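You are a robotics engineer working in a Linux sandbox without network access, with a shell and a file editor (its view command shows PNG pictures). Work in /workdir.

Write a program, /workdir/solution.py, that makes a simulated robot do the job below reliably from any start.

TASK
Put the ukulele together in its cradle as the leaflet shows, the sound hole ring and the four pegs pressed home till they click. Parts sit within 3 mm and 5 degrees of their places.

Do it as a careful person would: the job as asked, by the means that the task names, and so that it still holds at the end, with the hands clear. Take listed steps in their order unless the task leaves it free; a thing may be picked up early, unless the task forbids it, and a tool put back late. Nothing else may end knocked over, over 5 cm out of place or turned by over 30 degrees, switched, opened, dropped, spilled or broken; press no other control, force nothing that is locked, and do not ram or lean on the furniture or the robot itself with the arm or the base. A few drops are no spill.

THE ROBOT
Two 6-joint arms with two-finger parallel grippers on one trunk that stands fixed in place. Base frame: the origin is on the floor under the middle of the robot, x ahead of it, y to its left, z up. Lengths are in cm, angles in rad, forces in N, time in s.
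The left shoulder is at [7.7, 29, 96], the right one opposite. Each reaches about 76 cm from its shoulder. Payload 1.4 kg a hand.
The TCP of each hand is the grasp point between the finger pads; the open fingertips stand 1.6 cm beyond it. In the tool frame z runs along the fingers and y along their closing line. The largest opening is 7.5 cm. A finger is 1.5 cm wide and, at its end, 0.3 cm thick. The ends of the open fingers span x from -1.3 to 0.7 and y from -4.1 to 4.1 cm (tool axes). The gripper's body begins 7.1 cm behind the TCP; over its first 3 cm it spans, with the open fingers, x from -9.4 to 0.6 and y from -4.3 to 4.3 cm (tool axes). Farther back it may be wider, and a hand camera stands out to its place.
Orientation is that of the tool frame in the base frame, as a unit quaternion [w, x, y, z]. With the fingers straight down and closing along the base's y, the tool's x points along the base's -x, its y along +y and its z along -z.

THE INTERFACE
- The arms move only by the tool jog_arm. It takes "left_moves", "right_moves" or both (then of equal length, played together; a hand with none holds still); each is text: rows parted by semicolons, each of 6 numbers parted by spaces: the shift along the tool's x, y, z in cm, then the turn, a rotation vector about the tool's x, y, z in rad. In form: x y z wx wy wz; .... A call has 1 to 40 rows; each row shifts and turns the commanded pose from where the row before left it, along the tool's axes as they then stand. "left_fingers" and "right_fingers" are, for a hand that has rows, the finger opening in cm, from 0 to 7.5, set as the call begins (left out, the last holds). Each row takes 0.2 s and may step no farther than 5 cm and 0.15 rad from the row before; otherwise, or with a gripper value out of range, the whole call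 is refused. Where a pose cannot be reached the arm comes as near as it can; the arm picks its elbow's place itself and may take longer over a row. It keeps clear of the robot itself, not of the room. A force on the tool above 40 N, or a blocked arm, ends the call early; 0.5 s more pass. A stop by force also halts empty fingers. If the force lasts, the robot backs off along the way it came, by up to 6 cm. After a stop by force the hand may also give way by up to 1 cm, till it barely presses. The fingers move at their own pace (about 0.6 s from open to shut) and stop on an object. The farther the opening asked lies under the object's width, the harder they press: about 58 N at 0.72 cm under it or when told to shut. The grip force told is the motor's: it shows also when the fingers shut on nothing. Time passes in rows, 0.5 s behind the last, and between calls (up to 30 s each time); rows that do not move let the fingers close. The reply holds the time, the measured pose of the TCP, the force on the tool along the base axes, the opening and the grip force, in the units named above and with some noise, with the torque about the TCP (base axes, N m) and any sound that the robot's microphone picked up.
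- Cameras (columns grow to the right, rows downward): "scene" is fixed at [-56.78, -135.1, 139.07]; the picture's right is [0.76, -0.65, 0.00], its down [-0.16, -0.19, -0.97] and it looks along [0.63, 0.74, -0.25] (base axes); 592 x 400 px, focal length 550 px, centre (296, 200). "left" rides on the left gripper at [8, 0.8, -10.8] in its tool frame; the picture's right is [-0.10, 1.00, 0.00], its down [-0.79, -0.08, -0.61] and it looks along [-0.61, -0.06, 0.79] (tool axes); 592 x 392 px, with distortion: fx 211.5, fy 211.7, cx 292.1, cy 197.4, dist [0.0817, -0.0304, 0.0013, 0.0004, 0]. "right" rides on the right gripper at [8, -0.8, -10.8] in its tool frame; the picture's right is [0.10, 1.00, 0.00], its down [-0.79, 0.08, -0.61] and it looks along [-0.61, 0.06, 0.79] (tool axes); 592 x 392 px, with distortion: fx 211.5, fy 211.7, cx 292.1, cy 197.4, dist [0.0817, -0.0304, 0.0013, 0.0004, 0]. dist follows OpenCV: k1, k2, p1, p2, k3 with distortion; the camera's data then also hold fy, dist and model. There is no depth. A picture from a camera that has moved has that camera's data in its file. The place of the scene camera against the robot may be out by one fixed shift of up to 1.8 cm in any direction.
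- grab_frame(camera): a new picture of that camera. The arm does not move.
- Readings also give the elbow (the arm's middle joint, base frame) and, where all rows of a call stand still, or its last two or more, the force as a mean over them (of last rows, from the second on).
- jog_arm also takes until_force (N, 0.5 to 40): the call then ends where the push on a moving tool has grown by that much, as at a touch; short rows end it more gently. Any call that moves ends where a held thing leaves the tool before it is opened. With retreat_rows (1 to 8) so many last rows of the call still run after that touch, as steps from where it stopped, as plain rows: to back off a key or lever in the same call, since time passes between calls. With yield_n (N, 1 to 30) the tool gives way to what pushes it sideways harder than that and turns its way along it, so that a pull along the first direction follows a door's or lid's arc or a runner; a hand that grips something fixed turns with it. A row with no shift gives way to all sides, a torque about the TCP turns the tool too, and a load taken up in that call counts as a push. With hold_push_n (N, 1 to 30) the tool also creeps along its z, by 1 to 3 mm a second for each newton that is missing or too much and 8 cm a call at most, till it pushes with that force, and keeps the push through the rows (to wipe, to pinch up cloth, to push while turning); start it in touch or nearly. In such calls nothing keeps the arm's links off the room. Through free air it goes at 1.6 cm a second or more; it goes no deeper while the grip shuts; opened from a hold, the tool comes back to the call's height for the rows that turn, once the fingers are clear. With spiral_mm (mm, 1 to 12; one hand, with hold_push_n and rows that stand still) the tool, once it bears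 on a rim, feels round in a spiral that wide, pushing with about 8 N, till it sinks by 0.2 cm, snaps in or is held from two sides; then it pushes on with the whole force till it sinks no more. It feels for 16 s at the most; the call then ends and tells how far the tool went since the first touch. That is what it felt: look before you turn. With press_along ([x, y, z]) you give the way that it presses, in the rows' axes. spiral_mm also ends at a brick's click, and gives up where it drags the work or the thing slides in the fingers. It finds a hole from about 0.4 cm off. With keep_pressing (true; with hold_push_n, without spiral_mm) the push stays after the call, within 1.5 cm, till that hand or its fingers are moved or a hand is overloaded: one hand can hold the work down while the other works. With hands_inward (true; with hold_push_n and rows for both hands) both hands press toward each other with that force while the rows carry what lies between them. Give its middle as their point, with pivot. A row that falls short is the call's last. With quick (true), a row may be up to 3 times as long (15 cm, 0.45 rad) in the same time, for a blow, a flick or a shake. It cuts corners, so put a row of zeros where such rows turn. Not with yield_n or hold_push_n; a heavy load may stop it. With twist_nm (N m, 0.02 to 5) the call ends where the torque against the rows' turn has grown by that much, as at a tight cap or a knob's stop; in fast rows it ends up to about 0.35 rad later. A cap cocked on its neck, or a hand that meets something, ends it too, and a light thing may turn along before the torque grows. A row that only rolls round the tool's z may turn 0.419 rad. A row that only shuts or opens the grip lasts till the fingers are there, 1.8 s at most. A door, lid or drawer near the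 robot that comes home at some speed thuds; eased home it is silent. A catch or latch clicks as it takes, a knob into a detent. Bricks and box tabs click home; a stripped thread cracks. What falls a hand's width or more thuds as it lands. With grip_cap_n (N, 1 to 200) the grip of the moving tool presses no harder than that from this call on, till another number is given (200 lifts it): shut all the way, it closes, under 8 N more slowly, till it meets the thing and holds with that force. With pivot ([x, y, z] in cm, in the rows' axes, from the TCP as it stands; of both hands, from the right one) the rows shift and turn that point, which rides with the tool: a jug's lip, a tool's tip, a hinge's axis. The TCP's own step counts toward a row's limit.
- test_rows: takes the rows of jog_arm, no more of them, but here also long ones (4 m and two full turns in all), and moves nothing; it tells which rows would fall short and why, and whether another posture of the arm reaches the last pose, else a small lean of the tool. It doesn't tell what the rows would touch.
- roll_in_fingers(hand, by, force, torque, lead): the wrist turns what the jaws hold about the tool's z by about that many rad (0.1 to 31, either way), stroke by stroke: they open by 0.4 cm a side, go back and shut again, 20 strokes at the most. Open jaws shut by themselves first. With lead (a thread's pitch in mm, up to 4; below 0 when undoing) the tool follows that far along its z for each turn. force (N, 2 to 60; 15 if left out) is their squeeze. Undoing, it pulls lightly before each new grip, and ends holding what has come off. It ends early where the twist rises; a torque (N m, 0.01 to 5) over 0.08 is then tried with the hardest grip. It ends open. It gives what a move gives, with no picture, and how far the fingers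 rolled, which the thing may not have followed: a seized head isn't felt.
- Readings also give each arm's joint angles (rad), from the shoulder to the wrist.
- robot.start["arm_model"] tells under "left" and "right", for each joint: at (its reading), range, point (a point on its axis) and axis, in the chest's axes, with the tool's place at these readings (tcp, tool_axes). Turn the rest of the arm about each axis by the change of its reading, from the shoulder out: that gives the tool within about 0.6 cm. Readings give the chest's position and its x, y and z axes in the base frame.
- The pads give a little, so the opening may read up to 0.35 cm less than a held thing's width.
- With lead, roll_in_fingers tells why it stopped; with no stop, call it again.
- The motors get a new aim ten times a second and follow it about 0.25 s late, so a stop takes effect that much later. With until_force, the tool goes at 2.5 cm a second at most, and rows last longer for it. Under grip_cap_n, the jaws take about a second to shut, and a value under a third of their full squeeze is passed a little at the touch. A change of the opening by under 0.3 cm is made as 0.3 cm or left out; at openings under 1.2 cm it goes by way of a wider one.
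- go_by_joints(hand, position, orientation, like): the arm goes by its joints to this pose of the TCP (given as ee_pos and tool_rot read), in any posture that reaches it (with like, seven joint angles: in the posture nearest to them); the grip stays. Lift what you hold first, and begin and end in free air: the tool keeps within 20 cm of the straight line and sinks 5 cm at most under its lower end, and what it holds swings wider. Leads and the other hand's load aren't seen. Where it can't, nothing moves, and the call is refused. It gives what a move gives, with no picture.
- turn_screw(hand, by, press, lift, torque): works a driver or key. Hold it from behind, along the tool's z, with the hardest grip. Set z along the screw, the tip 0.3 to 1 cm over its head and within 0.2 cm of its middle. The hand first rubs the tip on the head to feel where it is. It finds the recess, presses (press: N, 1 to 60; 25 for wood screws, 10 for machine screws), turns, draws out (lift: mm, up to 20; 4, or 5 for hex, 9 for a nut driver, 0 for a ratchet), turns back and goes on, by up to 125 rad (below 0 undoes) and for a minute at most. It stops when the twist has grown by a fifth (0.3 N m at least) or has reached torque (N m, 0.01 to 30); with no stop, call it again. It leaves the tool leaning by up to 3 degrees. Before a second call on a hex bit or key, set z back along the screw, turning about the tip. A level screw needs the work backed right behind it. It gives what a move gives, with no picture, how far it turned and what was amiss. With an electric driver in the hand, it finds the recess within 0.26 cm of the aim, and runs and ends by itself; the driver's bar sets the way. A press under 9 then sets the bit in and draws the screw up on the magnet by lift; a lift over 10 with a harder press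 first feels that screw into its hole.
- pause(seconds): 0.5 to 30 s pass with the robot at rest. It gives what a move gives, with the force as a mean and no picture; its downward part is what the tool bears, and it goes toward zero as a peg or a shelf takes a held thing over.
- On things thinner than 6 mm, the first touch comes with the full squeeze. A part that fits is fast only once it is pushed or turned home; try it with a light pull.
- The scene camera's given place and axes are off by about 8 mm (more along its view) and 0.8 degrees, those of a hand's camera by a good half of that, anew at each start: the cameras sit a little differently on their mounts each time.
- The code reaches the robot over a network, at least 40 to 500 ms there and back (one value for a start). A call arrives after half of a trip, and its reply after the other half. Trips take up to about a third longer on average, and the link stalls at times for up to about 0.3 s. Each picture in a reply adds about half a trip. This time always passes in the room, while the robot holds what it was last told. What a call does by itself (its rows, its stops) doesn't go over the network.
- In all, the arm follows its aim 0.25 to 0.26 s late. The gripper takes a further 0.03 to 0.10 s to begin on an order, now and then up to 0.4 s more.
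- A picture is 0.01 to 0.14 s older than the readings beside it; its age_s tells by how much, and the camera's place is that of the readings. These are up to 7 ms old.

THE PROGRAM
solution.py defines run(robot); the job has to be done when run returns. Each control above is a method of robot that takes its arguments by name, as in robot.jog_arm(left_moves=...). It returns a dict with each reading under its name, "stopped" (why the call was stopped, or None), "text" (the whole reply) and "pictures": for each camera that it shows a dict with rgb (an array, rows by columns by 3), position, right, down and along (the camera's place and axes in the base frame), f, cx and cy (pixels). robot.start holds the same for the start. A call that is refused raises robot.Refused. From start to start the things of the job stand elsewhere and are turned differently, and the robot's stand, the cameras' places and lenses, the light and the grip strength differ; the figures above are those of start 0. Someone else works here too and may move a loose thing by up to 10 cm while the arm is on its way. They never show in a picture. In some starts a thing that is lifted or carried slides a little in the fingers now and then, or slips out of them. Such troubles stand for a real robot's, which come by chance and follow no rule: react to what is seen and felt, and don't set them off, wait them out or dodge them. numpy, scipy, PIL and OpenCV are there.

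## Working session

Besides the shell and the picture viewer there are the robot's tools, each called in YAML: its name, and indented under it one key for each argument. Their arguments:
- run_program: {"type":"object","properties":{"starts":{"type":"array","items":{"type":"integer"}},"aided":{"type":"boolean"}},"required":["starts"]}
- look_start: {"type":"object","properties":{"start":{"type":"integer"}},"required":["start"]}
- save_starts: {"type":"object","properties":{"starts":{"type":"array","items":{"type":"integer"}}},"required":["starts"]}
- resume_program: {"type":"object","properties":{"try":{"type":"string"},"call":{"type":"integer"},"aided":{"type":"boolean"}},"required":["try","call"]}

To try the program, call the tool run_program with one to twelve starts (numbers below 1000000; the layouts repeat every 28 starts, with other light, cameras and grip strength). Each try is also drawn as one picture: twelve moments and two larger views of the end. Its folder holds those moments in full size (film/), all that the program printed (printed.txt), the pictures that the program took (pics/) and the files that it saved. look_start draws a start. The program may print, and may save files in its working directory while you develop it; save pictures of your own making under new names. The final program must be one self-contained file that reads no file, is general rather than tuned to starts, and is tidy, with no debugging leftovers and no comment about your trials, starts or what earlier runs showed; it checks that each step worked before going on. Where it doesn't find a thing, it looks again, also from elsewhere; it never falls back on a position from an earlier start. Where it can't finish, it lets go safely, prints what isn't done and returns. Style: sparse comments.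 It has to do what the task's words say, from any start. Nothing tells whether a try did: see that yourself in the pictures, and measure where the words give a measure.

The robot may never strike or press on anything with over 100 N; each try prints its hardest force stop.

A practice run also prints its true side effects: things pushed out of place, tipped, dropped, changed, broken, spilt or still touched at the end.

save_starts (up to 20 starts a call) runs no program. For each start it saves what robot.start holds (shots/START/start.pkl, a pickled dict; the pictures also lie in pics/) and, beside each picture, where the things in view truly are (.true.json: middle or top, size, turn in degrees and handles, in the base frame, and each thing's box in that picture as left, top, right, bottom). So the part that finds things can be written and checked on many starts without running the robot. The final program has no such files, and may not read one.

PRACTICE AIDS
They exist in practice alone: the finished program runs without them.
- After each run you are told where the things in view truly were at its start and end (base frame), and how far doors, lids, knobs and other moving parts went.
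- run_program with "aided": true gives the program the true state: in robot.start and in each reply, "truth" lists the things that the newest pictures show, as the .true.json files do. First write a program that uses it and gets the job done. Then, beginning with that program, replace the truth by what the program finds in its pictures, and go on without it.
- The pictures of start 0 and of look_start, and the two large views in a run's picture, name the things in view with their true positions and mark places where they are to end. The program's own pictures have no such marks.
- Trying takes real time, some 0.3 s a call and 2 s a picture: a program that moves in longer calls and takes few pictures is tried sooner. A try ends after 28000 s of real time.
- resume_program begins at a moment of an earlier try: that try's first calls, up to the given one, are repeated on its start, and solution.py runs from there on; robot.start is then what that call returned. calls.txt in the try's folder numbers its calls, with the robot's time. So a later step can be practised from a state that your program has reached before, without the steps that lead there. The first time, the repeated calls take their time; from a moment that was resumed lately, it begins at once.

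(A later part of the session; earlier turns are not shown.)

```bash
cd /workdir/dev; cat src/d_arm.py
```

```text
# ---------------------------------------------------------------- arms

LINKS, ELBOW_SET, TOOL = np.array([26.39, 25.22, 7.38]), .2407, np.array([4.4, 0, 16.63])
LIMITS = np.array([(-2.583, 1.17), (-1.535, 2.059), (ELBOW_SET, 3.054), (-1.535, 1.535), (.035, 3.106), (-2.059, 2.059)])
STIFFNESS = np.array([8000, 8000, 8000, 1000, 1000, 1000])  # N cm per rad
FRICTION = np.array([5.5, 12, 4.5, 4, 4.5, 5]) / 1000  # rad by which a joint trails its command
PLAY = np.array([1.2, 1.5, 2, 4.5, 4.5, 3]) / 1000
SWIVEL, BACKLASH = np.eye(6)[0], .0027
SIDES = dict(left=1, right=-1)


class Trouble(Exception):
    """A step went wrong; the job looks anew and tries again."""


def shoulder(side):
    return np.array([6, 30 * side, 95.98])


def forward(side, q):
    swivel, pitch = rot(-side * q[0] * Z), np.cumsum(q[1:4]) - (0, ELBOW_SET, 0)
    wrist = shoulder(side) + swivel @ (2 + LINKS @ np.sin(pitch), 0, LINKS @ np.cos(pitch))
    R = swivel @ rot(pitch[2] * Y) @ rot(-side * (q[4] - np.pi / 2) * X) @ rot(-side * q[5] * Z)
    return pose(wrist + R @ TOOL, R)


def backward(side, T):
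    """Joint angles for one or many tool poses; the elbow is straight where a pose is too far."""
    R = T[..., :3, :3]
    x, y, z = np.moveaxis(T[..., :3, 3] - R @ TOOL - shoulder(side), -1, 0)
    swivel = np.arctan2(y, x)
    c, s = np.cos(swivel)[..., None], np.sin(swivel)[..., None]
    out, across = c * R[..., 0, :] + s * R[..., 1, :], c * R[..., 1, :] - s * R[..., 0, :]
    pitch = (np.arctan2(out[..., 2], R[..., 2, 2]) + np.pi / 2) % (2 * np.pi) - np.pi / 2
    r, z = np.hypot(x, y) - 2 - LINKS[2] * np.sin(pitch), z - LINKS[2] * np.cos(pitch)
    a, b = LINKS[:2]
    bend = np.arccos(np.clip((r * r + z * z - a * a - b * b) / (2 * a * b), -1, 1))
    lift = np.arctan2(r, z) - np.arctan2(b * np.sin(bend), a + b * np.cos(bend))
    return np.stack([-side * swivel, lift, bend + ELBOW_SET, pitch - lift - bend - ELBOW_SET,
                     np.pi / 2 + side * np.arcsin(np.clip(across[..., 2], -1, 1)),
                     -side * np.arctan2(across[..., 0], across[..., 1])], -1)


def leeway(q):
    """How far, in rad, the nearest joint is from its limit; the elbow has to stay a little bent."""
    return np.minimum(q - LIMITS[:, 0] - (0, 0, .2, 0, 0, 0), LIMITS[:, 1] - q).min(-1)


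def jacobian(function, x):
    T = function(x)
    return np.array([gap(T, function(x + 1e-5 * e)) for e in np.eye(len(x))]).T / 1e-5


def leaning(heading, lean):
    """The tool's turn with the camera behind the fingers, which lean forward from straight down."""
    return rot(heading * Z) @ rot(-lean * Y) @ np.diag([-1., 1, -1])


def camera_pose(picture):
    axes = Rotation.from_matrix(np.array([picture['right'], picture['down'], picture['along']]).T)
    return pose(picture['position'], axes.as_matrix())


def eased(count):
    return (1 - np.cos(np.arange(1, count + 1) * np.pi / count)) / 2


class Arm:
    """One arm. Its true pose is the read one plus errors that are learnt from every picture:
    the base's place, joint offsets, the tool's seat, the swivel's backlash and the joints' momentary play.

    `aim` holds the joint angles that the present command would give in free air;
    `exit`, while the hand is at work, the shift that takes it clear.
    """

    def __init__(self, robot, name):
        self.robot, self.name, self.side = robot, name, SIDES[name]
        self.errors = np.r_[-59, -13, -74.9, np.zeros(19)]
        self.cov = np.diag(np.r_[10, 10, .6, .02, .02, .02, .07, .05, .05, [.1] * 3, [.008] * 3, .001, PLAY] ** 2)
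        self.swivel = self.slack = 0
        self.read(robot.start)
        self.aim, self.lead, self.held, self.heard = self.q, np.zeros(6), None, ''
        self.exit, self.mismatches, self.partner = None, 0, None
        self.mount = inv(forward(self.side, self.q - BACKLASH * self.slack * SWIVEL)) @ camera_pose(robot.start['pictures'][name])

    def read(self, reply):
        self.opening = reply[self.name + '_opening']
        q = np.delete(reply[self.name + '_joint angles'], 2)
        J = jacobian(lambda q: pose(forward(self.side, q)[:3, 3]), q)[:3]
        q += J.T @ np.linalg.solve(J @ J.T + 200 * np.eye(3), reply[self.name + '_ee_pos'] - forward(self.side, q)[:3, 3])
        self.slack = np.clip(self.slack - (q[0] - self.swivel) / max(BACKLASH + self.errors[15], .0005), -1, 1)
        self.swivel, self.q = q[0], q + BACKLASH * self.slack * SWIVEL

    def offsets(self, errors):
        return errors[3:9] + errors[15] * self.slack * SWIVEL + errors[16:]

    def pose_at(self, q, errors=None):
        e = self.errors if errors is None else errors
        return moved(forward(self.side, q + self.offsets(e)) @ step(e[9:15]), e[:3])

    @property
    def T(self):
        return self.pose_at(self.q)

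    def joints(self, T):
        T = T @ inv(step(self.errors[9:15]))
        T[..., :3, 3] -= self.errors[:3]
        q = backward(self.side, T)
        return np.where(q[..., 2:3] > ELBOW_SET, q - self.offsets(self.errors), q)

    def doubt(self):
        H = jacobian(lambda e: self.pose_at(self.q, e), self.errors)
        return H, H @ self.cov @ H.T

    def learn(self, T, cov):
        self.errors[16:] = 0
        H, before = self.doubt()
        before = before + spread(.003, .01)
        for _ in range(4):
            self.errors = self.errors + self.cov @ H.T @ np.linalg.solve(before, gap(self.T, T))
        after = self.cov - self.cov @ H.T @ np.linalg.solve(before + cov + spread(.05, .1), H @ self.cov)
        self.cov[:16, :16] = after[:16, :16]

    def rebased(self, M):
        """The errors for a world frame whose points are M times the present ones."""
        errors, place = self.errors.copy(), shoulder(self.side) + self.errors[:3]
        errors[:3] += apply(M, place) - place
        errors[3] -= self.side * rotvec(M[:3, :3])[2]
        return errors

    def unlearn(self):
        self.cov[:4, :4] += np.diag([1.2, 1.2, .1, .025]) ** 2

    def steps(self, a, b):
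        """Tool poses from joint angles a to b, each within one row of the last."""
        d = gap(forward(self.side, a), forward(self.side, b))
        if norm(d[:3]) < 4.5 and norm(d[3:]) < .14:
            return [forward(self.side, b)]
        return self.steps(a, (a + b) / 2) + self.steps((a + b) / 2, b)

    def send(self, commands, opening, rest):
        commands = np.clip(commands, LIMITS[:, 0] + .005, LIMITS[:, 1] - .005)
        poses = [forward(self.side, commands[0])] + [T for a, b in zip(commands, commands[1:]) for T in self.steps(a, b)]
        rows = [gap(A, B) for A, B in zip(poses, poses[1:])] + [np.zeros(6)] * rest
        fingers = {} if opening is None else {self.name + '_fingers': float(np.clip(opening, 0, 7.5))}
        for k in range(0, len(rows), 40):
            text = ';'.join(' '.join('%.5f' % n for n in row) for row in rows[k:k + 40])
            reply = self.robot.jog_arm(**{self.name + '_moves': text}, **fingers)
            self.read(reply)
            self.heard += reply['text'].lower()
            [log('    !', l) for l in reply['text'].split('\n') if not l.strip().startswith(('left_', 'right_', 'time_s', 'chest', 'left joints allow', 'right joints allow', 'stops so far', 'head pan', 'truth'))] #DEV
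            if reply['stopped'] or 'as far as the arm can' in reply['text']:
                for arm in (self, self.partner) if reply['stopped'] else (self,):
                    arm.read(reply)
                    arm.aim, arm.lead = arm.q, np.zeros(6)
                if "robot's body" in reply['text']:
                    self.exit = np.array([4, 2 * self.side, 1.])
                raise Trouble('the %s arm was stopped: %s' % (self.name, reply['stopped'] or 'out of reach'))

    def drive(self, path, opening=None, rest=1, loaded=False):
        """Follows joint angles, leading each joint by its friction."""
        start, commands = self.q, [self.aim + self.lead]
        for q in path:
            self.lead = np.clip(self.lead + 3 * (q - self.aim), -FRICTION, FRICTION)
            self.aim = q
            commands.append(q + self.lead)
        self.send(commands, opening, rest)
        if not loaded:
            moved = ((self.q - start) * np.sign(self.lead) > .002) & (abs(self.lead) > .9 * FRICTION)
            self.lead = np.where(moved, self.lead, np.clip(self.lead + self.aim - self.q, -FRICTION, FRICTION))
            self.aim = self.q

    def swing(self, q, opening=None):
        d = gap(self.T, self.pose_at(q))
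        count = 2 + int(max(norm(d[:3]) / 2.5, norm(d[3:]) / .085, abs(q - self.q).max() / .085))
        self.drive(self.aim + eased(count)[:, None] * (q - self.aim), opening, rest=2)

    def line(self, T, pace=1., opening=None, loaded=False):
        start = self.pose_at(self.aim)
        d = gap(start, T)
        count = 1 + int(max(norm(d[:3]) / pace, norm(d[3:]) / (.05 * pace)))
        path = self.joints(np.array([start @ step(share * d) for share in eased(count)]))
        if leeway(path[-1]) < -.15:
            raise Trouble('a pose is out of reach of the %s arm' % self.name)
        self.drive(path, opening, loaded=loaded)

    def retreat(self, T, pace=1., opening=None):
        """Goes to a pose, or as much nearer to the shoulder as the reach demands."""
        inward = unit((shoulder(self.side) + self.errors[:3] - T[:3, 3]) * (1, 1, 0))
        options = np.array([moved(T, d * inward) for d in (0, .5, 1, 1.5, 2, 3, 4)])
        self.line(options[np.minimum(leeway(self.joints(options)), -.1).argmax()], pace, opening)

    def follow(self, poses, opening=None, rest=1):
        """Moves as from the first pose through the others, and keeps whatever load the tool bears."""
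        q = self.joints(np.array(poses))
        self.drive(self.aim + q[1:] - q[0], opening, rest, loaded=True)

    def miss(self, T, points, way):
        """How far points of the tool are from where pose T wants them; less counts along the way."""
        off = apply(self.T, points) - apply(T, points)
        return max(norm(off - .7 * np.outer(off @ way, way)).max(), 4 * norm(gap(T, self.T)[3:]))

    def settle(self, T, points, way, tolerance, tries=8):
        for k in range(tries):
            log('  settle', k, self.miss(T, points, way)) #DEV
            if self.miss(T, points, way) < tolerance * (1 + k / tries):
                return
            self.line(T)

    def grip(self, opening):
        self.drive([], opening, rest=2, loaded=True)

    def short_of(self, T, points, way):
        return np.mean((apply(T, points) - apply(self.T, points)) @ way)

    def advance(self, T, points, way, beyond=0., stride=.25, patience=.9, most=9.):
        """Goes along the way to pose T in small steps, steering sideways.

        Ends `beyond` past T, or where the tool has stood still while its command went on by `patience`, or trails
        it by `most`. Returns whether the tool was held back.
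        """
        mark = commanded = self.short_of(T, points, way)
        stalled = 0
        while True:
            left = self.short_of(T, points, way)
            log('  adv', left, stalled, left - commanded, (apply(self.T, points) - apply(moved(T, -left * way), points)).mean(0), apply(self.T, points).mean(0), gap(T, self.T)[3:] / DEG, truth(self.held)) #DEV
            if left < mark - .12:
                mark, stalled = left, 0
            held_back = stalled > patience or left - commanded > most
            if left < .04 - beyond or held_back:
                return held_back
            onward = min(stride, max(left + beyond, .15))
            stalled, commanded = stalled + onward, commanded - onward
            here, ahead = self.joints(np.array([moved(T, -d * way) for d in (left, left - onward)]))
            self.drive([self.aim + ahead - here + .8 * (here - self.q)], loaded=True)

    def bend(self, point, way, also=0 * Z):
        """How the soft joints bend under 1 N along the way (and `also`) at a point of the tool, and how far that gives."""
        J = jacobian(lambda q: pose(apply(self.pose_at(q), point)), self.q)[:3]
        return J.T @ (way + also) / STIFFNESS, way @ J @ (J.T @ way / STIFFNESS)

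    def sag(self, point, way):
        return np.divide(*self.bend(point, way))

    def bear(self, point, depth):
        """Leaves a point of the tool no load but a downward one, which would sink it so deep in free air."""
        self.drive([self.q + depth * self.sag(point, -Z)], loaded=True)

    def wipe(self, T, point, way, depth, most, steer, until):
        """Slides a point of the tool along the way to pose T, bearing on whatever is below. Returns whether it was caught."""
        line = lambda left: self.joints(moved(T, -left * way - self.short_of(T, point, Z) * Z))
        left, lag = self.short_of(T, point, way), 0
        offset = self.q - line(left)
        while left > .04 and lag < most and not until():
            offset = offset + steer * (line(left) - self.q)
            self.drive([line(left - .15) + offset + lag * self.sag(point, way) + depth * self.sag(point, -Z)], loaded=True)
            before, left = left, self.short_of(T, point, way)
            lag = max(lag + .15 - before + left, 0)
            log('  wip', left, lag, apply(self.T, point) - apply(moved(T, -left * way), point), apply(self.T, point), gap(T, self.T)[3:] / DEG, truth(self.held)) #DEV
        return lag >= most

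    def pushes(self, T, point, way, stride, sway=0., rise=0.):
        """Pushes a point of the tool along the way toward pose T; yields after each step the force and the distance left.

        What the tool falls short of each step turns into force. The soft joints are commanded ahead by what
        that force bends them, so the push stays straight. `sway` rocks the tool about the point when it sticks,
        and `rise` is the share of the force that is added upward.
        """
        line = lambda left, tilt=0 * Z: moved(T, -left * way) @ turned_about(point, rot(T[:3, :3].T @ tilt))
        left, force = self.short_of(T, point[None], way), 0
        offset, side = self.q - self.joints(line(left)), unit(np.cross(way, (1, 1, 0)))
        while True:
            bend, give = self.bend(point, way, rise * Z)
            tilts = [sway * rot(a * way) @ side for a in np.arange(9) * np.pi / 4 if sway and force > 1] + [0 * Z]
            self.drive(self.joints(np.array([line(left - stride, tilt) for tilt in tilts])) + offset + force * bend, loaded=True)
            before, left = left, self.short_of(T, point[None], way)
            force = max(force + (stride - before + left) / give, 0)
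            log('  press', self.name[0], force, left, apply(self.T, point) - apply(line(left), point), T[:3, :3] @ gap(T, self.T)[3:] / DEG, truth(self.held)) #DEV
            yield force, left

    def press(self, T, point, way, limit, beyond=.3, stride=.4, sway=0.):
        """Pushes till the point is `beyond` pose T, meets `limit` N or clicks."""
        self.heard = ''
        for force, left in self.pushes(T, point, way, stride, sway):
            if force > limit or left < -beyond or self.clicked():
                return

    def clicked(self):
        return 'snap' in self.heard or 'click' in self.heard

    def relax(self):
        while abs(self.aim - self.q).max() > .04:
            self.drive(np.linspace(self.aim, self.q, 4)[1:], loaded=True)
        self.drive([self.q])
TRUTH = {} #DEV
def truth(part): #DEV
    t = sorted([t for t in TRUTH.get('now', []) if part and t['name'].endswith(part.name)], key=lambda t: -t['centre'][2])[:1] + [t for t in TRUTH.get('now', []) if t['name'].endswith(TRUTH.get('also', ('?',)))] #DEV
    return ' '.join('T%s y%s t%s' % (t['centre'], t['yaw'], t['tilt']) for t in t) #DEV
```

```bash
cd /workdir/dev; cat src/j_job.py src/f_parts.py
```

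```text
# ---------------------------------------------------------------- the job

NEAR = (54, 48.5)  # how far before the base the body's middle line may lie, at the left and at the right hand
CLICKING = ('ring', 'peg')
LEANING_NUT = pose((0, .02, .24)) @ turned_about(.55 * Z, rot(-23 * DEG * X))


class Job(Hands):
    def __init__(self, robot):
        super().__init__(robot)
        self.located, self.hauls = set(), 0
        self.seats = seats_of(self.body, self.neck, self.named('bridge'))

    def survey(self):
        for arm in self.arms:
            if arm not in self.located:
                self.station(arm.partner, *PARK)
                self.locate(arm)
                self.located.add(arm)
        for place in (0, -47, 0), (1, 21, 0):
            self.glance(place)
        for part in self.parts:
            if not part.found:
                self.find(part, 6 if part.name == 'saddle' else 14)
                log('FOUND', part.name, part.found, part.place) #DEV

    def need(self, part):
        if not part.found and not self.find(part):
            raise Trouble('the %s was not found' % part.name)

    def move(self, part, seat, later=None):
        """Picks a part up and brings it to a better spot, or into its seat; then it returns the arm."""
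        route = plan(self.arms, part, seat, self.space(part), later)
        if np.isinf(route.cost):
            part.put_off += 1
            part.loosen(.5, 5)
            self.look_at(part.place, part)
            raise Trouble('the %s cannot be taken' % part.name)
        arm, G = route.arm, GRASPS[part.name].T[route.grasp] #DEV
        log('ROUTE', part.name, route.cost, arm.name, 'lean/tilt', np.arcsin(G[2, :2]) / DEG, G[:3, 3], part.place, isinstance(route.target, tuple) or route.target[:3, 3]) #DEV
        arm, started = route.arm, part.name == 'peg' and seat.holds(part)
        turn = seat.turn_of(part.T)
        self.pick(arm, part, route.grasp, seat if started else None)
        if not started:
            self.lift(arm)
            if not isinstance(route.target, tuple):
                self.put_down(arm, route.target)
                part.tried = []
                return None
            turn = route.target[1]
        fit, arm.heard = Fit(arm, seat, turn), ''
        if part.name == 'peg':
            self.start_peg(fit, started)
        else:
            self.insert(fit)
        seat.felt = arm.clicked() if part.name in CLICKING else part is self.neck and fit.left() < .15
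        self.leave(arm)
        return self.centre_nut(part, seat) if part.name == 'nut' else arm

    def clear_away(self, in_the_way, later):
        for part in self.parts:
            for _ in range(3):
                if part.last_seen is not None:
                    self.need(part)
                if part.found and not part.seat and in_the_way(part):
                    self.move(part, next(seat for seat in self.seats if seat.kind == part.name), later)

    def bring_near(self):
        """Draws the board to where the hands reach the whole neck from above."""
        shifts = [min(near + arm.errors[0], 0) for arm, near in zip(self.arms, NEAR)]
        if shifts[1] > -1.3 or self.hauls > 3:
            return
        later = [copy.copy(arm) for arm in self.arms]
        for arm, shift in zip(later, shifts):
            arm.errors = arm.rebased(pose(-shift * X))
        self.clear_away(lambda part: part.place[0] < -21.5 or (part.points < (-22, 99, -.3)).all(1).any(), later)
        self.hauls += 1
        self.haul(shifts)
        if NEAR[1] + self.arms[1].errors[0] < -1.3:
            raise Trouble('the board is still far off')

    def clear_neck_rest(self):
        under = lambda part: part is not self.neck and (abs(part.points[:, :2] - (0, -27)) < (2.8, 15)).all(1).any()
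        self.clear_away(under, self.arms)

    def work_on(self, part, seat):
        """Presses or centres a part that has started into its seat, twice at most; else moves it."""
        self.need(part)
        started = seat.holds(part) and (seat.kind != 'peg' or seat.misfit(part)[0] > -SQUEEZABLE)
        seat.presses = seat.presses + 1 if started and (seat.presses < 2 or part is self.neck) else 0
        if seat.kind == 'peg' and seat.holds(part):
            part.T = seat.hanging(part)
        if not seat.presses:
            return self.move(part, seat)
        if seat.kind == 'peg':
            return self.squeeze_peg(part, seat)
        if seat.kind == 'nut' and abs(seat.misfit(part)[0]) > HOME['nut'][0]:
            return self.centre_nut(part, seat)
        return self.press_down(part, seat)

    def fill(self, seat):
        loose = [part for part in self.parts if part.name == seat.kind and not part.seat]
        for _ in range(6):
            part = min(loose, key=lambda part: (not (part.found and seat.holds(part)), part.put_off, not part.found, part.place[0]))
            if not seat.felt:
                arm = self.work_on(part, seat)
                if not arm:
                    continue
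            log('RELEASED', part.name, seat.felt, truth(part)) #DEV
            if seat.felt or seat.kind in HOME and self.confirm(part, seat):
                part.seat, seat.part, seat.presses, part.found, part.tried = seat, part, 0, True, []
                if part is self.neck:
                    self.look(arm, part)
                else:
                    part.move_to(seat.T)
                    seat.carrier.riders.append(part)
                return
            if seat.kind not in HOME:
                self.look(arm, part, *[self.neck] * (seat.carrier is self.neck))
        raise Trouble('the %s is not home' % seat.kind)

    def confirm(self, part, seat):
        """Whether a part is home, by a picture from above and one from the side, and two more in case of doubt."""
        riders, focus = seat.carrier.riders, [self.neck] * (seat.carrier is self.neck)
        for _ in range(2):
            part.move_to(seat.T)
            part.flat, part.cov, seen, leaning = False, part.doubt(.3, 8), True, 0
            for along in (None, unit(X - .45 * Z)):
                seat.carrier.riders, part.mute = riders + [part] * (part not in riders), True
                try:
                    view = self.look_at(part.place, *focus, nearest=13, along=along)
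                finally:
                    seat.carrier.riders, part.mute = riders, False
                things = self.fixtures + self.standing() + hand_things(view.opening)
                if part.name == 'nut' and along is None:
                    shifts = (0, .7, -.7, 1.4, -1.4)
                    part.T = seat.T @ pose(max(shifts, key=lambda x: self.suits(view, things, part, seat.T @ pose(x * X)) - .1 * abs(x)) * X)
                share, count = view.fit(things, [part], (6, 3, 2), part.group(), 2)[part]
                there, shown = presence(view, things, part)
                log('CONFIRM', part.name, share, int(count), there, shown, unit(part.place - (view.T @ view.mount)[:3, 3]), norm(part.place - (view.T @ view.mount)[:3, 3]), seat.misfit(part), gap(seat.T, part.T)[3:] / DEG, truth(part)) #DEV
                snap(view, things) #DEV
                seen = seen and (share > .4 and there > .68 if part.name == 'nut' else share > .5 and there > .4)
                if part.name == 'nut':
                    leaning += self.suits(view, things, part, seat.T @ LEANING_NUT) - self.suits(view, things, part, seat.T)
                    log('CONFIRM lean', leaning) #DEV
            if seen and part.name == 'nut' and leaning > -.2 and seat.misfit(part)[1] > -.4:
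                part.T = seat.T @ pose(seat.misfit(part)[0] * X) @ LEANING_NUT
            if seen and seat.holds(part, HOME):
                part.move_to(seat.T)
                return True
            if seen and seat.holds(part):
                return False
        if not seen:
            self.lose(part)
        return False

    @staticmethod
    def suits(view, things, nut, T):
        """How well a picture suits the nut in a pose, wherever along its groove."""
        before, nut.T = poses_of([nut]), T
        nut.cov = nut.doubt((.25, .05, .05), (1.5, .5, 1), False)
        score = view.fit(things, [nut], (4, 2, 2), [nut], 1.5)[nut][0] + 2 * presence(view, things, nut)[0]
        restore(before)
        return score

    def inspect(self):
        """Looks at the parts that only lie in their seats, and takes any that has moved as loose again."""
        for seat in self.seats[1:]:
            if seat.part and seat.kind not in CLICKING and not self.confirm(seat.part, seat):
                for part in seat.part.group():
                    part.seat.carrier.riders.remove(part)
                    part.seat.part, part.seat = None, None

    def askew(self):
        """The angle between the neck and the body."""
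        self.look_at((0, -14, TOP), self.body, self.neck, nearest=27)
        log('ASKEW', gap(self.seats[0].T, self.neck.T) * (1, 1, 1, 57, 57, 57), gap(np.eye(4), self.body.T) * (1, 1, 1, 57, 57, 57), truth(self.neck)) #DEV
        return gap(self.seats[0].T, self.neck.T)[5]

    def straighten(self):
        """The joint has play: swings the head by a peg till the neck is in line with the body."""
        for _ in range(5):
            angle = self.askew()
            if abs(angle) < .3 * DEG:
                return
            arm, part = self.pinch([seat.part for seat in self.seats[6:8]], np.flatnonzero(GRASPS['peg'].final))
            shift = angle * (part.place[1] - self.neck.T[1, 3]) * X
            arm.advance(moved(arm.T, shift), FINGERTIPS, unit(shift), 0, .2, patience=2)
            self.neck.move_to(self.neck.T @ pose(turn=rot(-angle * Z)))
            self.leave(arm)
        raise Trouble('the neck stays askew')

    def put_back(self):
        for _ in range(3):
            shifts = [apply(self.table.T, (0, y, 0))[0] for y in HAND_LINES]
            if max(shifts) < 2.5:
                return
            self.haul(np.maximum(shifts, 0))

    def recover(self):
        """Gets both hands clear and empty."""
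        for arm in self.arms:
            part = arm.held
            if part:
                arm.grip(0)
            if part and arm.opening < .08 and not (part.name == 'saddle' and part.found):
                self.lose(part)
                part.T, part.riding, arm.held = arm.T @ part.T, False, None
            stays = arm.held and (part is self.neck or part.name == 'peg' and arm.exit is None)
            if stays and any(seat.holds(self.placed(arm)) for seat in self.seats if seat.kind == part.name):
                self.leave(arm)
            if not arm.held and arm.exit is not None:
                arm.relax()
                arm.grip(min(arm.opening + 1, 7.5))
            self.withdraw(arm)
        for arm in self.arms:
            if arm.held:
                self.lay_aside(arm)
            if arm.mismatches > 1:
                self.park(arm.partner)
                self.park(arm)
                arm.unlearn()
                self.locate(arm)

    def attempt(self, step, *arguments, tries=8):
        for k in range(tries):
            try:
                if k:
                    self.recover()
                step(*arguments)
                checkpoint(self) #DEV
                return
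            except (Trouble, self.robot.Refused) as trouble:
                log('TROUBLE', step.__name__, trouble) #DEV
                reason = trouble
        raise Trouble(reason)

    def assemble(self):
        self.attempt(self.survey)
        self.attempt(self.bring_near)
        if not self.neck.seat:
            self.attempt(self.clear_neck_rest)
        for _ in range(8):
            try:
                for seat in self.seats:
                    if not seat.part:
                        self.attempt(self.fill, seat, tries=4)
                self.attempt(self.straighten)
            except Trouble as trouble:
                print('Checking the work so far, since', trouble)
                self.attempt(self.recover)
            self.attempt(self.inspect)
            if all(seat.part for seat in self.seats):
                return

    def finish(self):
        self.recover()
        self.put_back()
        if all(seat.part for seat in self.seats):
            self.straighten()

    def rest(self):
        self.recover()
        for arm in self.arms:
            self.park(arm)


def run(robot):
    job = Job(robot)
    for phase in (job.assemble, lambda: job.attempt(job.finish, tries=4), lambda: job.attempt(job.rest, tries=3)):
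        try:
            phase()
        except Trouble as trouble:
            print('Gave up:', trouble)
    missing = [seat.kind for seat in job.seats if not seat.part]
    print('Not fitted: ' + ', '.join(missing) if missing else 'The ukulele is put together.')
# ---------------------------------------------------------------- the kit

PADS = np.array([0, 0, 1.2])
THIN = ('nut', 'saddle', 'peg')
HALF_TURNS = [pose(turn=rot(np.pi * axis)) for axis in (0 * Z, Z, X, Y)]
RESTING = {kind: [rot(angle * DEG * X) for angle in dict(neck=[5], nut=[0, 90], saddle=[0, 90]).get(kind, [0])] for kind in SHAPES}
# A peg lies on its rest, or its button has slid off to one side.
PEG_LIES = [np.eye(4)] + [turned_about(-1.2 * X, rot(side * 8 * DEG * Z) @ rot(-6 * DEG * Y) @ rot(side * 72 * DEG * X)) for side in (-1, 1)]
HOLDERS = dict(neck=[pose((-16.5, -17.95, NECK_DEPTH))], fretboard=[pose((-18, 19.41, .8))], nut=[pose((-3.5, 20.5, .75))],
               saddle=[pose((4, 20.5, .75))], peg=[pose((x, -44.4, 1.6), rot(np.pi / 2 * Z)) @ T for T in PEG_LIES for x in PEG_RESTS])
NUT_TILT = 8 * DEG * X
FIRM = dict(peg=(.04, .35), nut=(.08, 2.5))  # how little these slide in the fingers from picture to picture
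SYMMETRIES = dict(ring=[pose(turn=rot(a * DEG * Z)) for a in range(0, 360, 15)], peg=HALF_TURNS[::2], nut=HALF_TURNS[:2], saddle=HALF_TURNS[:2])


class Part(Thing):
    def __init__(self, kind):
        super().__init__(kind, SHAPES[kind])
        self.found, self.flat, self.handled, self.seat = False, False, False, None
        self.last_seen, self.not_at, self.tried, self.put_off = None, [], [], 0
        self.middle = (self.shape.low + self.shape.high) / 2

    def doubt(self, shift, turn, upright=True):
        """Covariance of the pose from deviations about the part's middle, in the axes it is given in or its own."""
        R = self.T[:3, :3].T if upright else np.eye(3)
        A = np.block([[R, np.cross(np.eye(3), self.middle) @ R], [np.zeros((3, 3)), R]])
        return A @ spread(shift, turn) @ A.T

    def loosen(self, shift, turn):
        """Allows for a move; a part that lies flat can only slide."""
        freedom = .08 if self.flat else 1
        self.cov = self.cov + self.doubt((shift, shift, shift * freedom), (turn * freedom, turn * freedom, turn))

    def slide(self, shift, turn):
        """Covariance of the pose of a part that may have slid between the pads."""
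        R = self.T[:3, :3].T
        A = np.block([[R, R @ np.cross(np.eye(3), PADS - self.T[:3, 3])], [np.zeros((3, 3)), R]])
        return A @ spread((shift, .03, shift), (.6, turn, .6)) @ A.T

    def expect(self, watched):
        """Allows for what the part may have done since the last picture."""
        if self.riding:
            self.cov = self.slide(*FIRM[self.name]) if self.name in FIRM else self.cov + self.slide(.1, 4)
        elif self.name == 'body':
            self.move_to(step(.7 * gap(np.eye(4), self.T) * (1, 1, 0, 0, 0, 1)))
            self.cov = spread((.1, .1, .01), (.03, .1, 1)) if watched else spread((.05, .05, .01), (.03, .05, .2))
        elif self.seat:
            yaw = np.clip(gap(self.seat.T, self.T)[5], -3 * DEG, 3 * DEG)
            self.move_to(self.seat.T @ pose(turn=rot(yaw * Z)))
            self.cov = spread((.04, .08, .03), (.2, .6, 2) if watched else (.15, .5, .3))
        else:
            self.loosen(*((.1, 1.) if watched else (.02, .2)))

    @property
    def points(self):
        return apply(self.T, self.shape.points)

    @property
    def place(self):
        return apply(self.T, self.middle)

    def floor(self):
        """The height of the board or the table, if all of the part is over one of them."""
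        over = (abs(self.points[:, :2] - (-6.5, -14)) < (16, 40)).all(1)
        return 0 if over.all() else None if over.any() else TABLE_Z


# How far a part may seem off its place, along the seat's axes and in degrees: to be home, and to be on its way there.
HOME = dict(fretboard=(.4, .45, .22, 3), nut=(.16, .3, .2, 10), bridge=(.35, .35, .22, 4), saddle=(.35, .3, .2, 8))
STARTED = dict(neck=(1, .6, 3, 9), fretboard=(.25, .3, .42, 3), nut=(1.6, .25, .4, 12), ring=(.3, .3, .75, 7),
               bridge=(.25, .25, .42, 5), saddle=(.25, .2, .4, 8), peg=(4.5, .8, .8, 20))


class Seat:
    """Where a part belongs on its carrier. It goes in along `way` and engages `entry` cm before it is home.
    `probes` are the points of the part that have to meet. `felt` tells that it was felt or heard to go home."""

    def __init__(self, kind, carrier, T, entry, probes, way=-Z):
        self.kind, self.carrier, self.local, self.entry = kind, carrier, T, entry
        self.probes, self.local_way = np.array(probes, float), way
        self.part, self.felt, self.presses = None, False, 0

    @property
    def T(self):
        return self.carrier.T @ self.local

    @property
    def way(self):
        return self.T[:3, :3] @ self.local_way

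    def turn_of(self, T):
        """Of the ways round that the part may sit, the nearest to a pose."""
        return min(SYMMETRIES.get(self.kind, [np.eye(4)]), key=lambda turn: norm(gap(self.T @ turn, T)[3:]))

    def misfit(self, part):
        """How far a part's middle is off its place along the seat's axes, and by how many degrees it is turned."""
        angles = gap(self.T @ self.turn_of(part.T), part.T)[3:] * (1, 1, self.kind != 'ring')
        return np.r_[apply(inv(self.T), part.place) - part.middle, norm(angles) / DEG]

    def holds(self, part, limits=STARTED):
        return (abs(self.misfit(part)) < limits[self.kind]).all()

    def hanging(self, peg):
        """The pose of a peg that sits in this hole as deep as it seems to, drooping a little."""
        left = -self.misfit(peg)[0]
        return self.T @ turned_about(-3.8 * X, rot(-2 * DEG * Y)) @ pose(-left * X) @ self.turn_of(peg.T)


def seats_of(body, neck, bridge):
    """In the leaflet's order."""
    seats = [Seat('neck', body, pose((0, -12, TOP)), NECK_DEPTH, [(0, 0, -NECK_DEPTH), (0, 1.5, -NECK_DEPTH)]),
             Seat('fretboard', neck, pose(), .52, [(0, y, 0) for y in NECK_PINS]),
             Seat('nut', neck, pose((0, np.mean(GROOVE), -.32)), .84, [(-1.8, 0, 0), (1.8, 0, 0)]),
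             Seat('ring', body, pose((0, SOUND_HOLE_Y, TOP)), .78, [(0, 0, -.78)]),
             Seat('bridge', body, pose((0, BRIDGE_PIN[1], TOP)), .52, [(-BRIDGE_PIN[0], 0, 0), (BRIDGE_PIN[0], 0, 0)]),
             Seat('saddle', bridge, pose((0, -.51, .3)), .5, [(-2.2, 0, 0), (2.2, 0, 0)])]
    for k in (0, 2, 1, 3):
        T = pose((0, PEG_HOLES[k], PEG_HOLE_Z)) @ HALF_TURNS[k % 2] @ pose((4.38 - HEAD_HALF) * X)
        seats.append(Seat('peg', neck, T, 4.38, [(0, 0, 0)], X))
    return seats


class Grasps:
    """Poses of the tool in a part's axes, with the part's width between the pads, a cost, the part's axis that
    points up, and whether the grasp serves to fit the part. The hand may approach askew, with a wider span:
    the closing fingers then turn a light part in line."""

    def __init__(self, kind):
        self.rows = []
        getattr(self, kind)()
        self.T, self.approach, self.width, self.span, self.cost, self.up, self.final = map(np.array, zip(*self.rows))

    def add(self, centre, closing, width, height, bite, cost=0., tilts=(0,), tilt_cost=0., up=Z, final=True, watch=None,
            skew=np.eye(4), spare=0.):
        """Grasps across a section of the part; the fingers end `bite` below its top, lean about
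        their closing line and may be tilted about the part's length. The camera should stand toward `watch`."""
        pad = np.array([(x, 0, z) for z in np.linspace(-1, 1.5, 26) for x in np.linspace(-.6 - .86 * (1.5 - z), .6, 15)])
        for y, tilt, lean in itertools.product((closing, -closing), sorted({s * t for t in tilts for s in (-1, 1)}), np.arange(-60, 61, 7.5)):
            B = np.array([np.cross(up, y), y, -up]).T @ rot(tilt * DEG * X)
            c, s, turned = np.cos(tilt * DEG), abs(np.sin(tilt * DEG)), pad @ rot(lean * DEG * Y).T
            depth = turned[:, 2] - turned[:, 2].max() + bite
            shift = (-turned[(depth > 0) & (depth < height), 0].mean(), 0, (width * s - height * c) / 2 + bite - turned[:, 2].max())
            T = pose(centre + B @ shift, B @ rot(lean * DEG * Y))
            unseen = 0 if watch is None else max(9 - (apply(T, (8, 0, -10.8)) - centre) @ watch, 0)
            across, total = width * c + height * s, cost + tilt_cost * abs(tilt) + (lean / 55) ** 2 + .2 * unseen
            self.rows.append((T, skew @ T, across, across + spare, total, up, final))

    def neck(self):
        for y in (-2, -3, -4.5, -6, -9, -12):
            self.add((0, y, -.35), X, 4.4 + .044 * y, .7, 1.2, .25 * abs(y + 2), (0, 7), .12, watch=Y)

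    def fretboard(self):
        for y in (-2.5, -5, -7.5, -10, -12.5):
            self.add((0, y, .26), X, 4.38 + .046 * y, .52, .38, .1 * abs(y + 7.5), (0, 7), .08)

    def strip(self, length, thickness, bite):
        middle = itertools.product([0], (0, 15, -15, 30, -30), (0, 12, -12, 24, -24, 36, -36))
        ends = itertools.product((length / 3, -length / 3), (0, 15, -15), (24, -24, 36, -36))
        for x, yaw, tilt in (*middle, *ends):
            self.add((x, 0, .55), Y, thickness, 1.1, bite, .08 * abs(yaw) + .06 * abs(tilt), final=not x,
                     skew=turned_about((x, 0, .75), rot(yaw * DEG * Z) @ rot(tilt * DEG * X)), spare=.025 * abs(yaw) + .006 * abs(tilt))
        self.add((0, 0, .55), X, length, 1.1, .6, 1., final=length > 4)
        for up, flip in itertools.product((Y, -Y), (0, np.pi)):
            for yaw in (0, 8, -8):
                self.add((0, 0, .92), X, length, thickness, thickness - .02, 1. + .15 * abs(yaw), up=up, final=False,
                         skew=turned_about(.55 * Z, rot((flip + yaw * DEG) * Y)), spare=.02 * abs(yaw))
        for up, yaw in itertools.product((Y, -Y), (0, 15, -15, 30, -30)):
            self.add((0, 0, .55), Z, 1.1, thickness, thickness - .02, 1. + .08 * abs(yaw), up=up, final=False,
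                     skew=turned_about(.55 * Z, rot(yaw * DEG * Y)), spare=.025 * abs(yaw))

    def nut(self):
        self.strip(3.6, .51, .27)

    def saddle(self):
        self.strip(4.4, .3, .42)

    def ring(self):
        for a in range(0, 180, 15):
            self.add((0, 0, .16), rot(a * DEG * Z)[0], 5.6, .32, .6)

    def bridge(self):
        self.add((0, 0, .4), Y, 2.18, .8, .62)
        self.add((0, 0, .4), X, 6.8, .8, .62, 2.)
        for x in (-1.6, 1.6):
            self.add((x, 0, .4), Y, 2.18, .8, .62, .6)

    def peg(self):
        self.add((-6.3, 0, 0), Y, 1.9, .64, .62)
        self.add((-3.1, 0, 0), Y, .65, .65, .62, 3., (0, 12, 24, 36), .02, final=False)
        for up, tilt in itertools.product((Y, -Y), (0, 15, -15, 30, -30)):
            self.add((-6.3, 0, 0), Z, .63, 1.9, .65, 1. + .03 * abs(tilt), up=up, final=False,
                     skew=pose(turn=rot(tilt * DEG * X)), spare=.025 * abs(tilt))


GRASPS = {kind: Grasps(kind) for kind in SHAPES if kind != 'body'}
```

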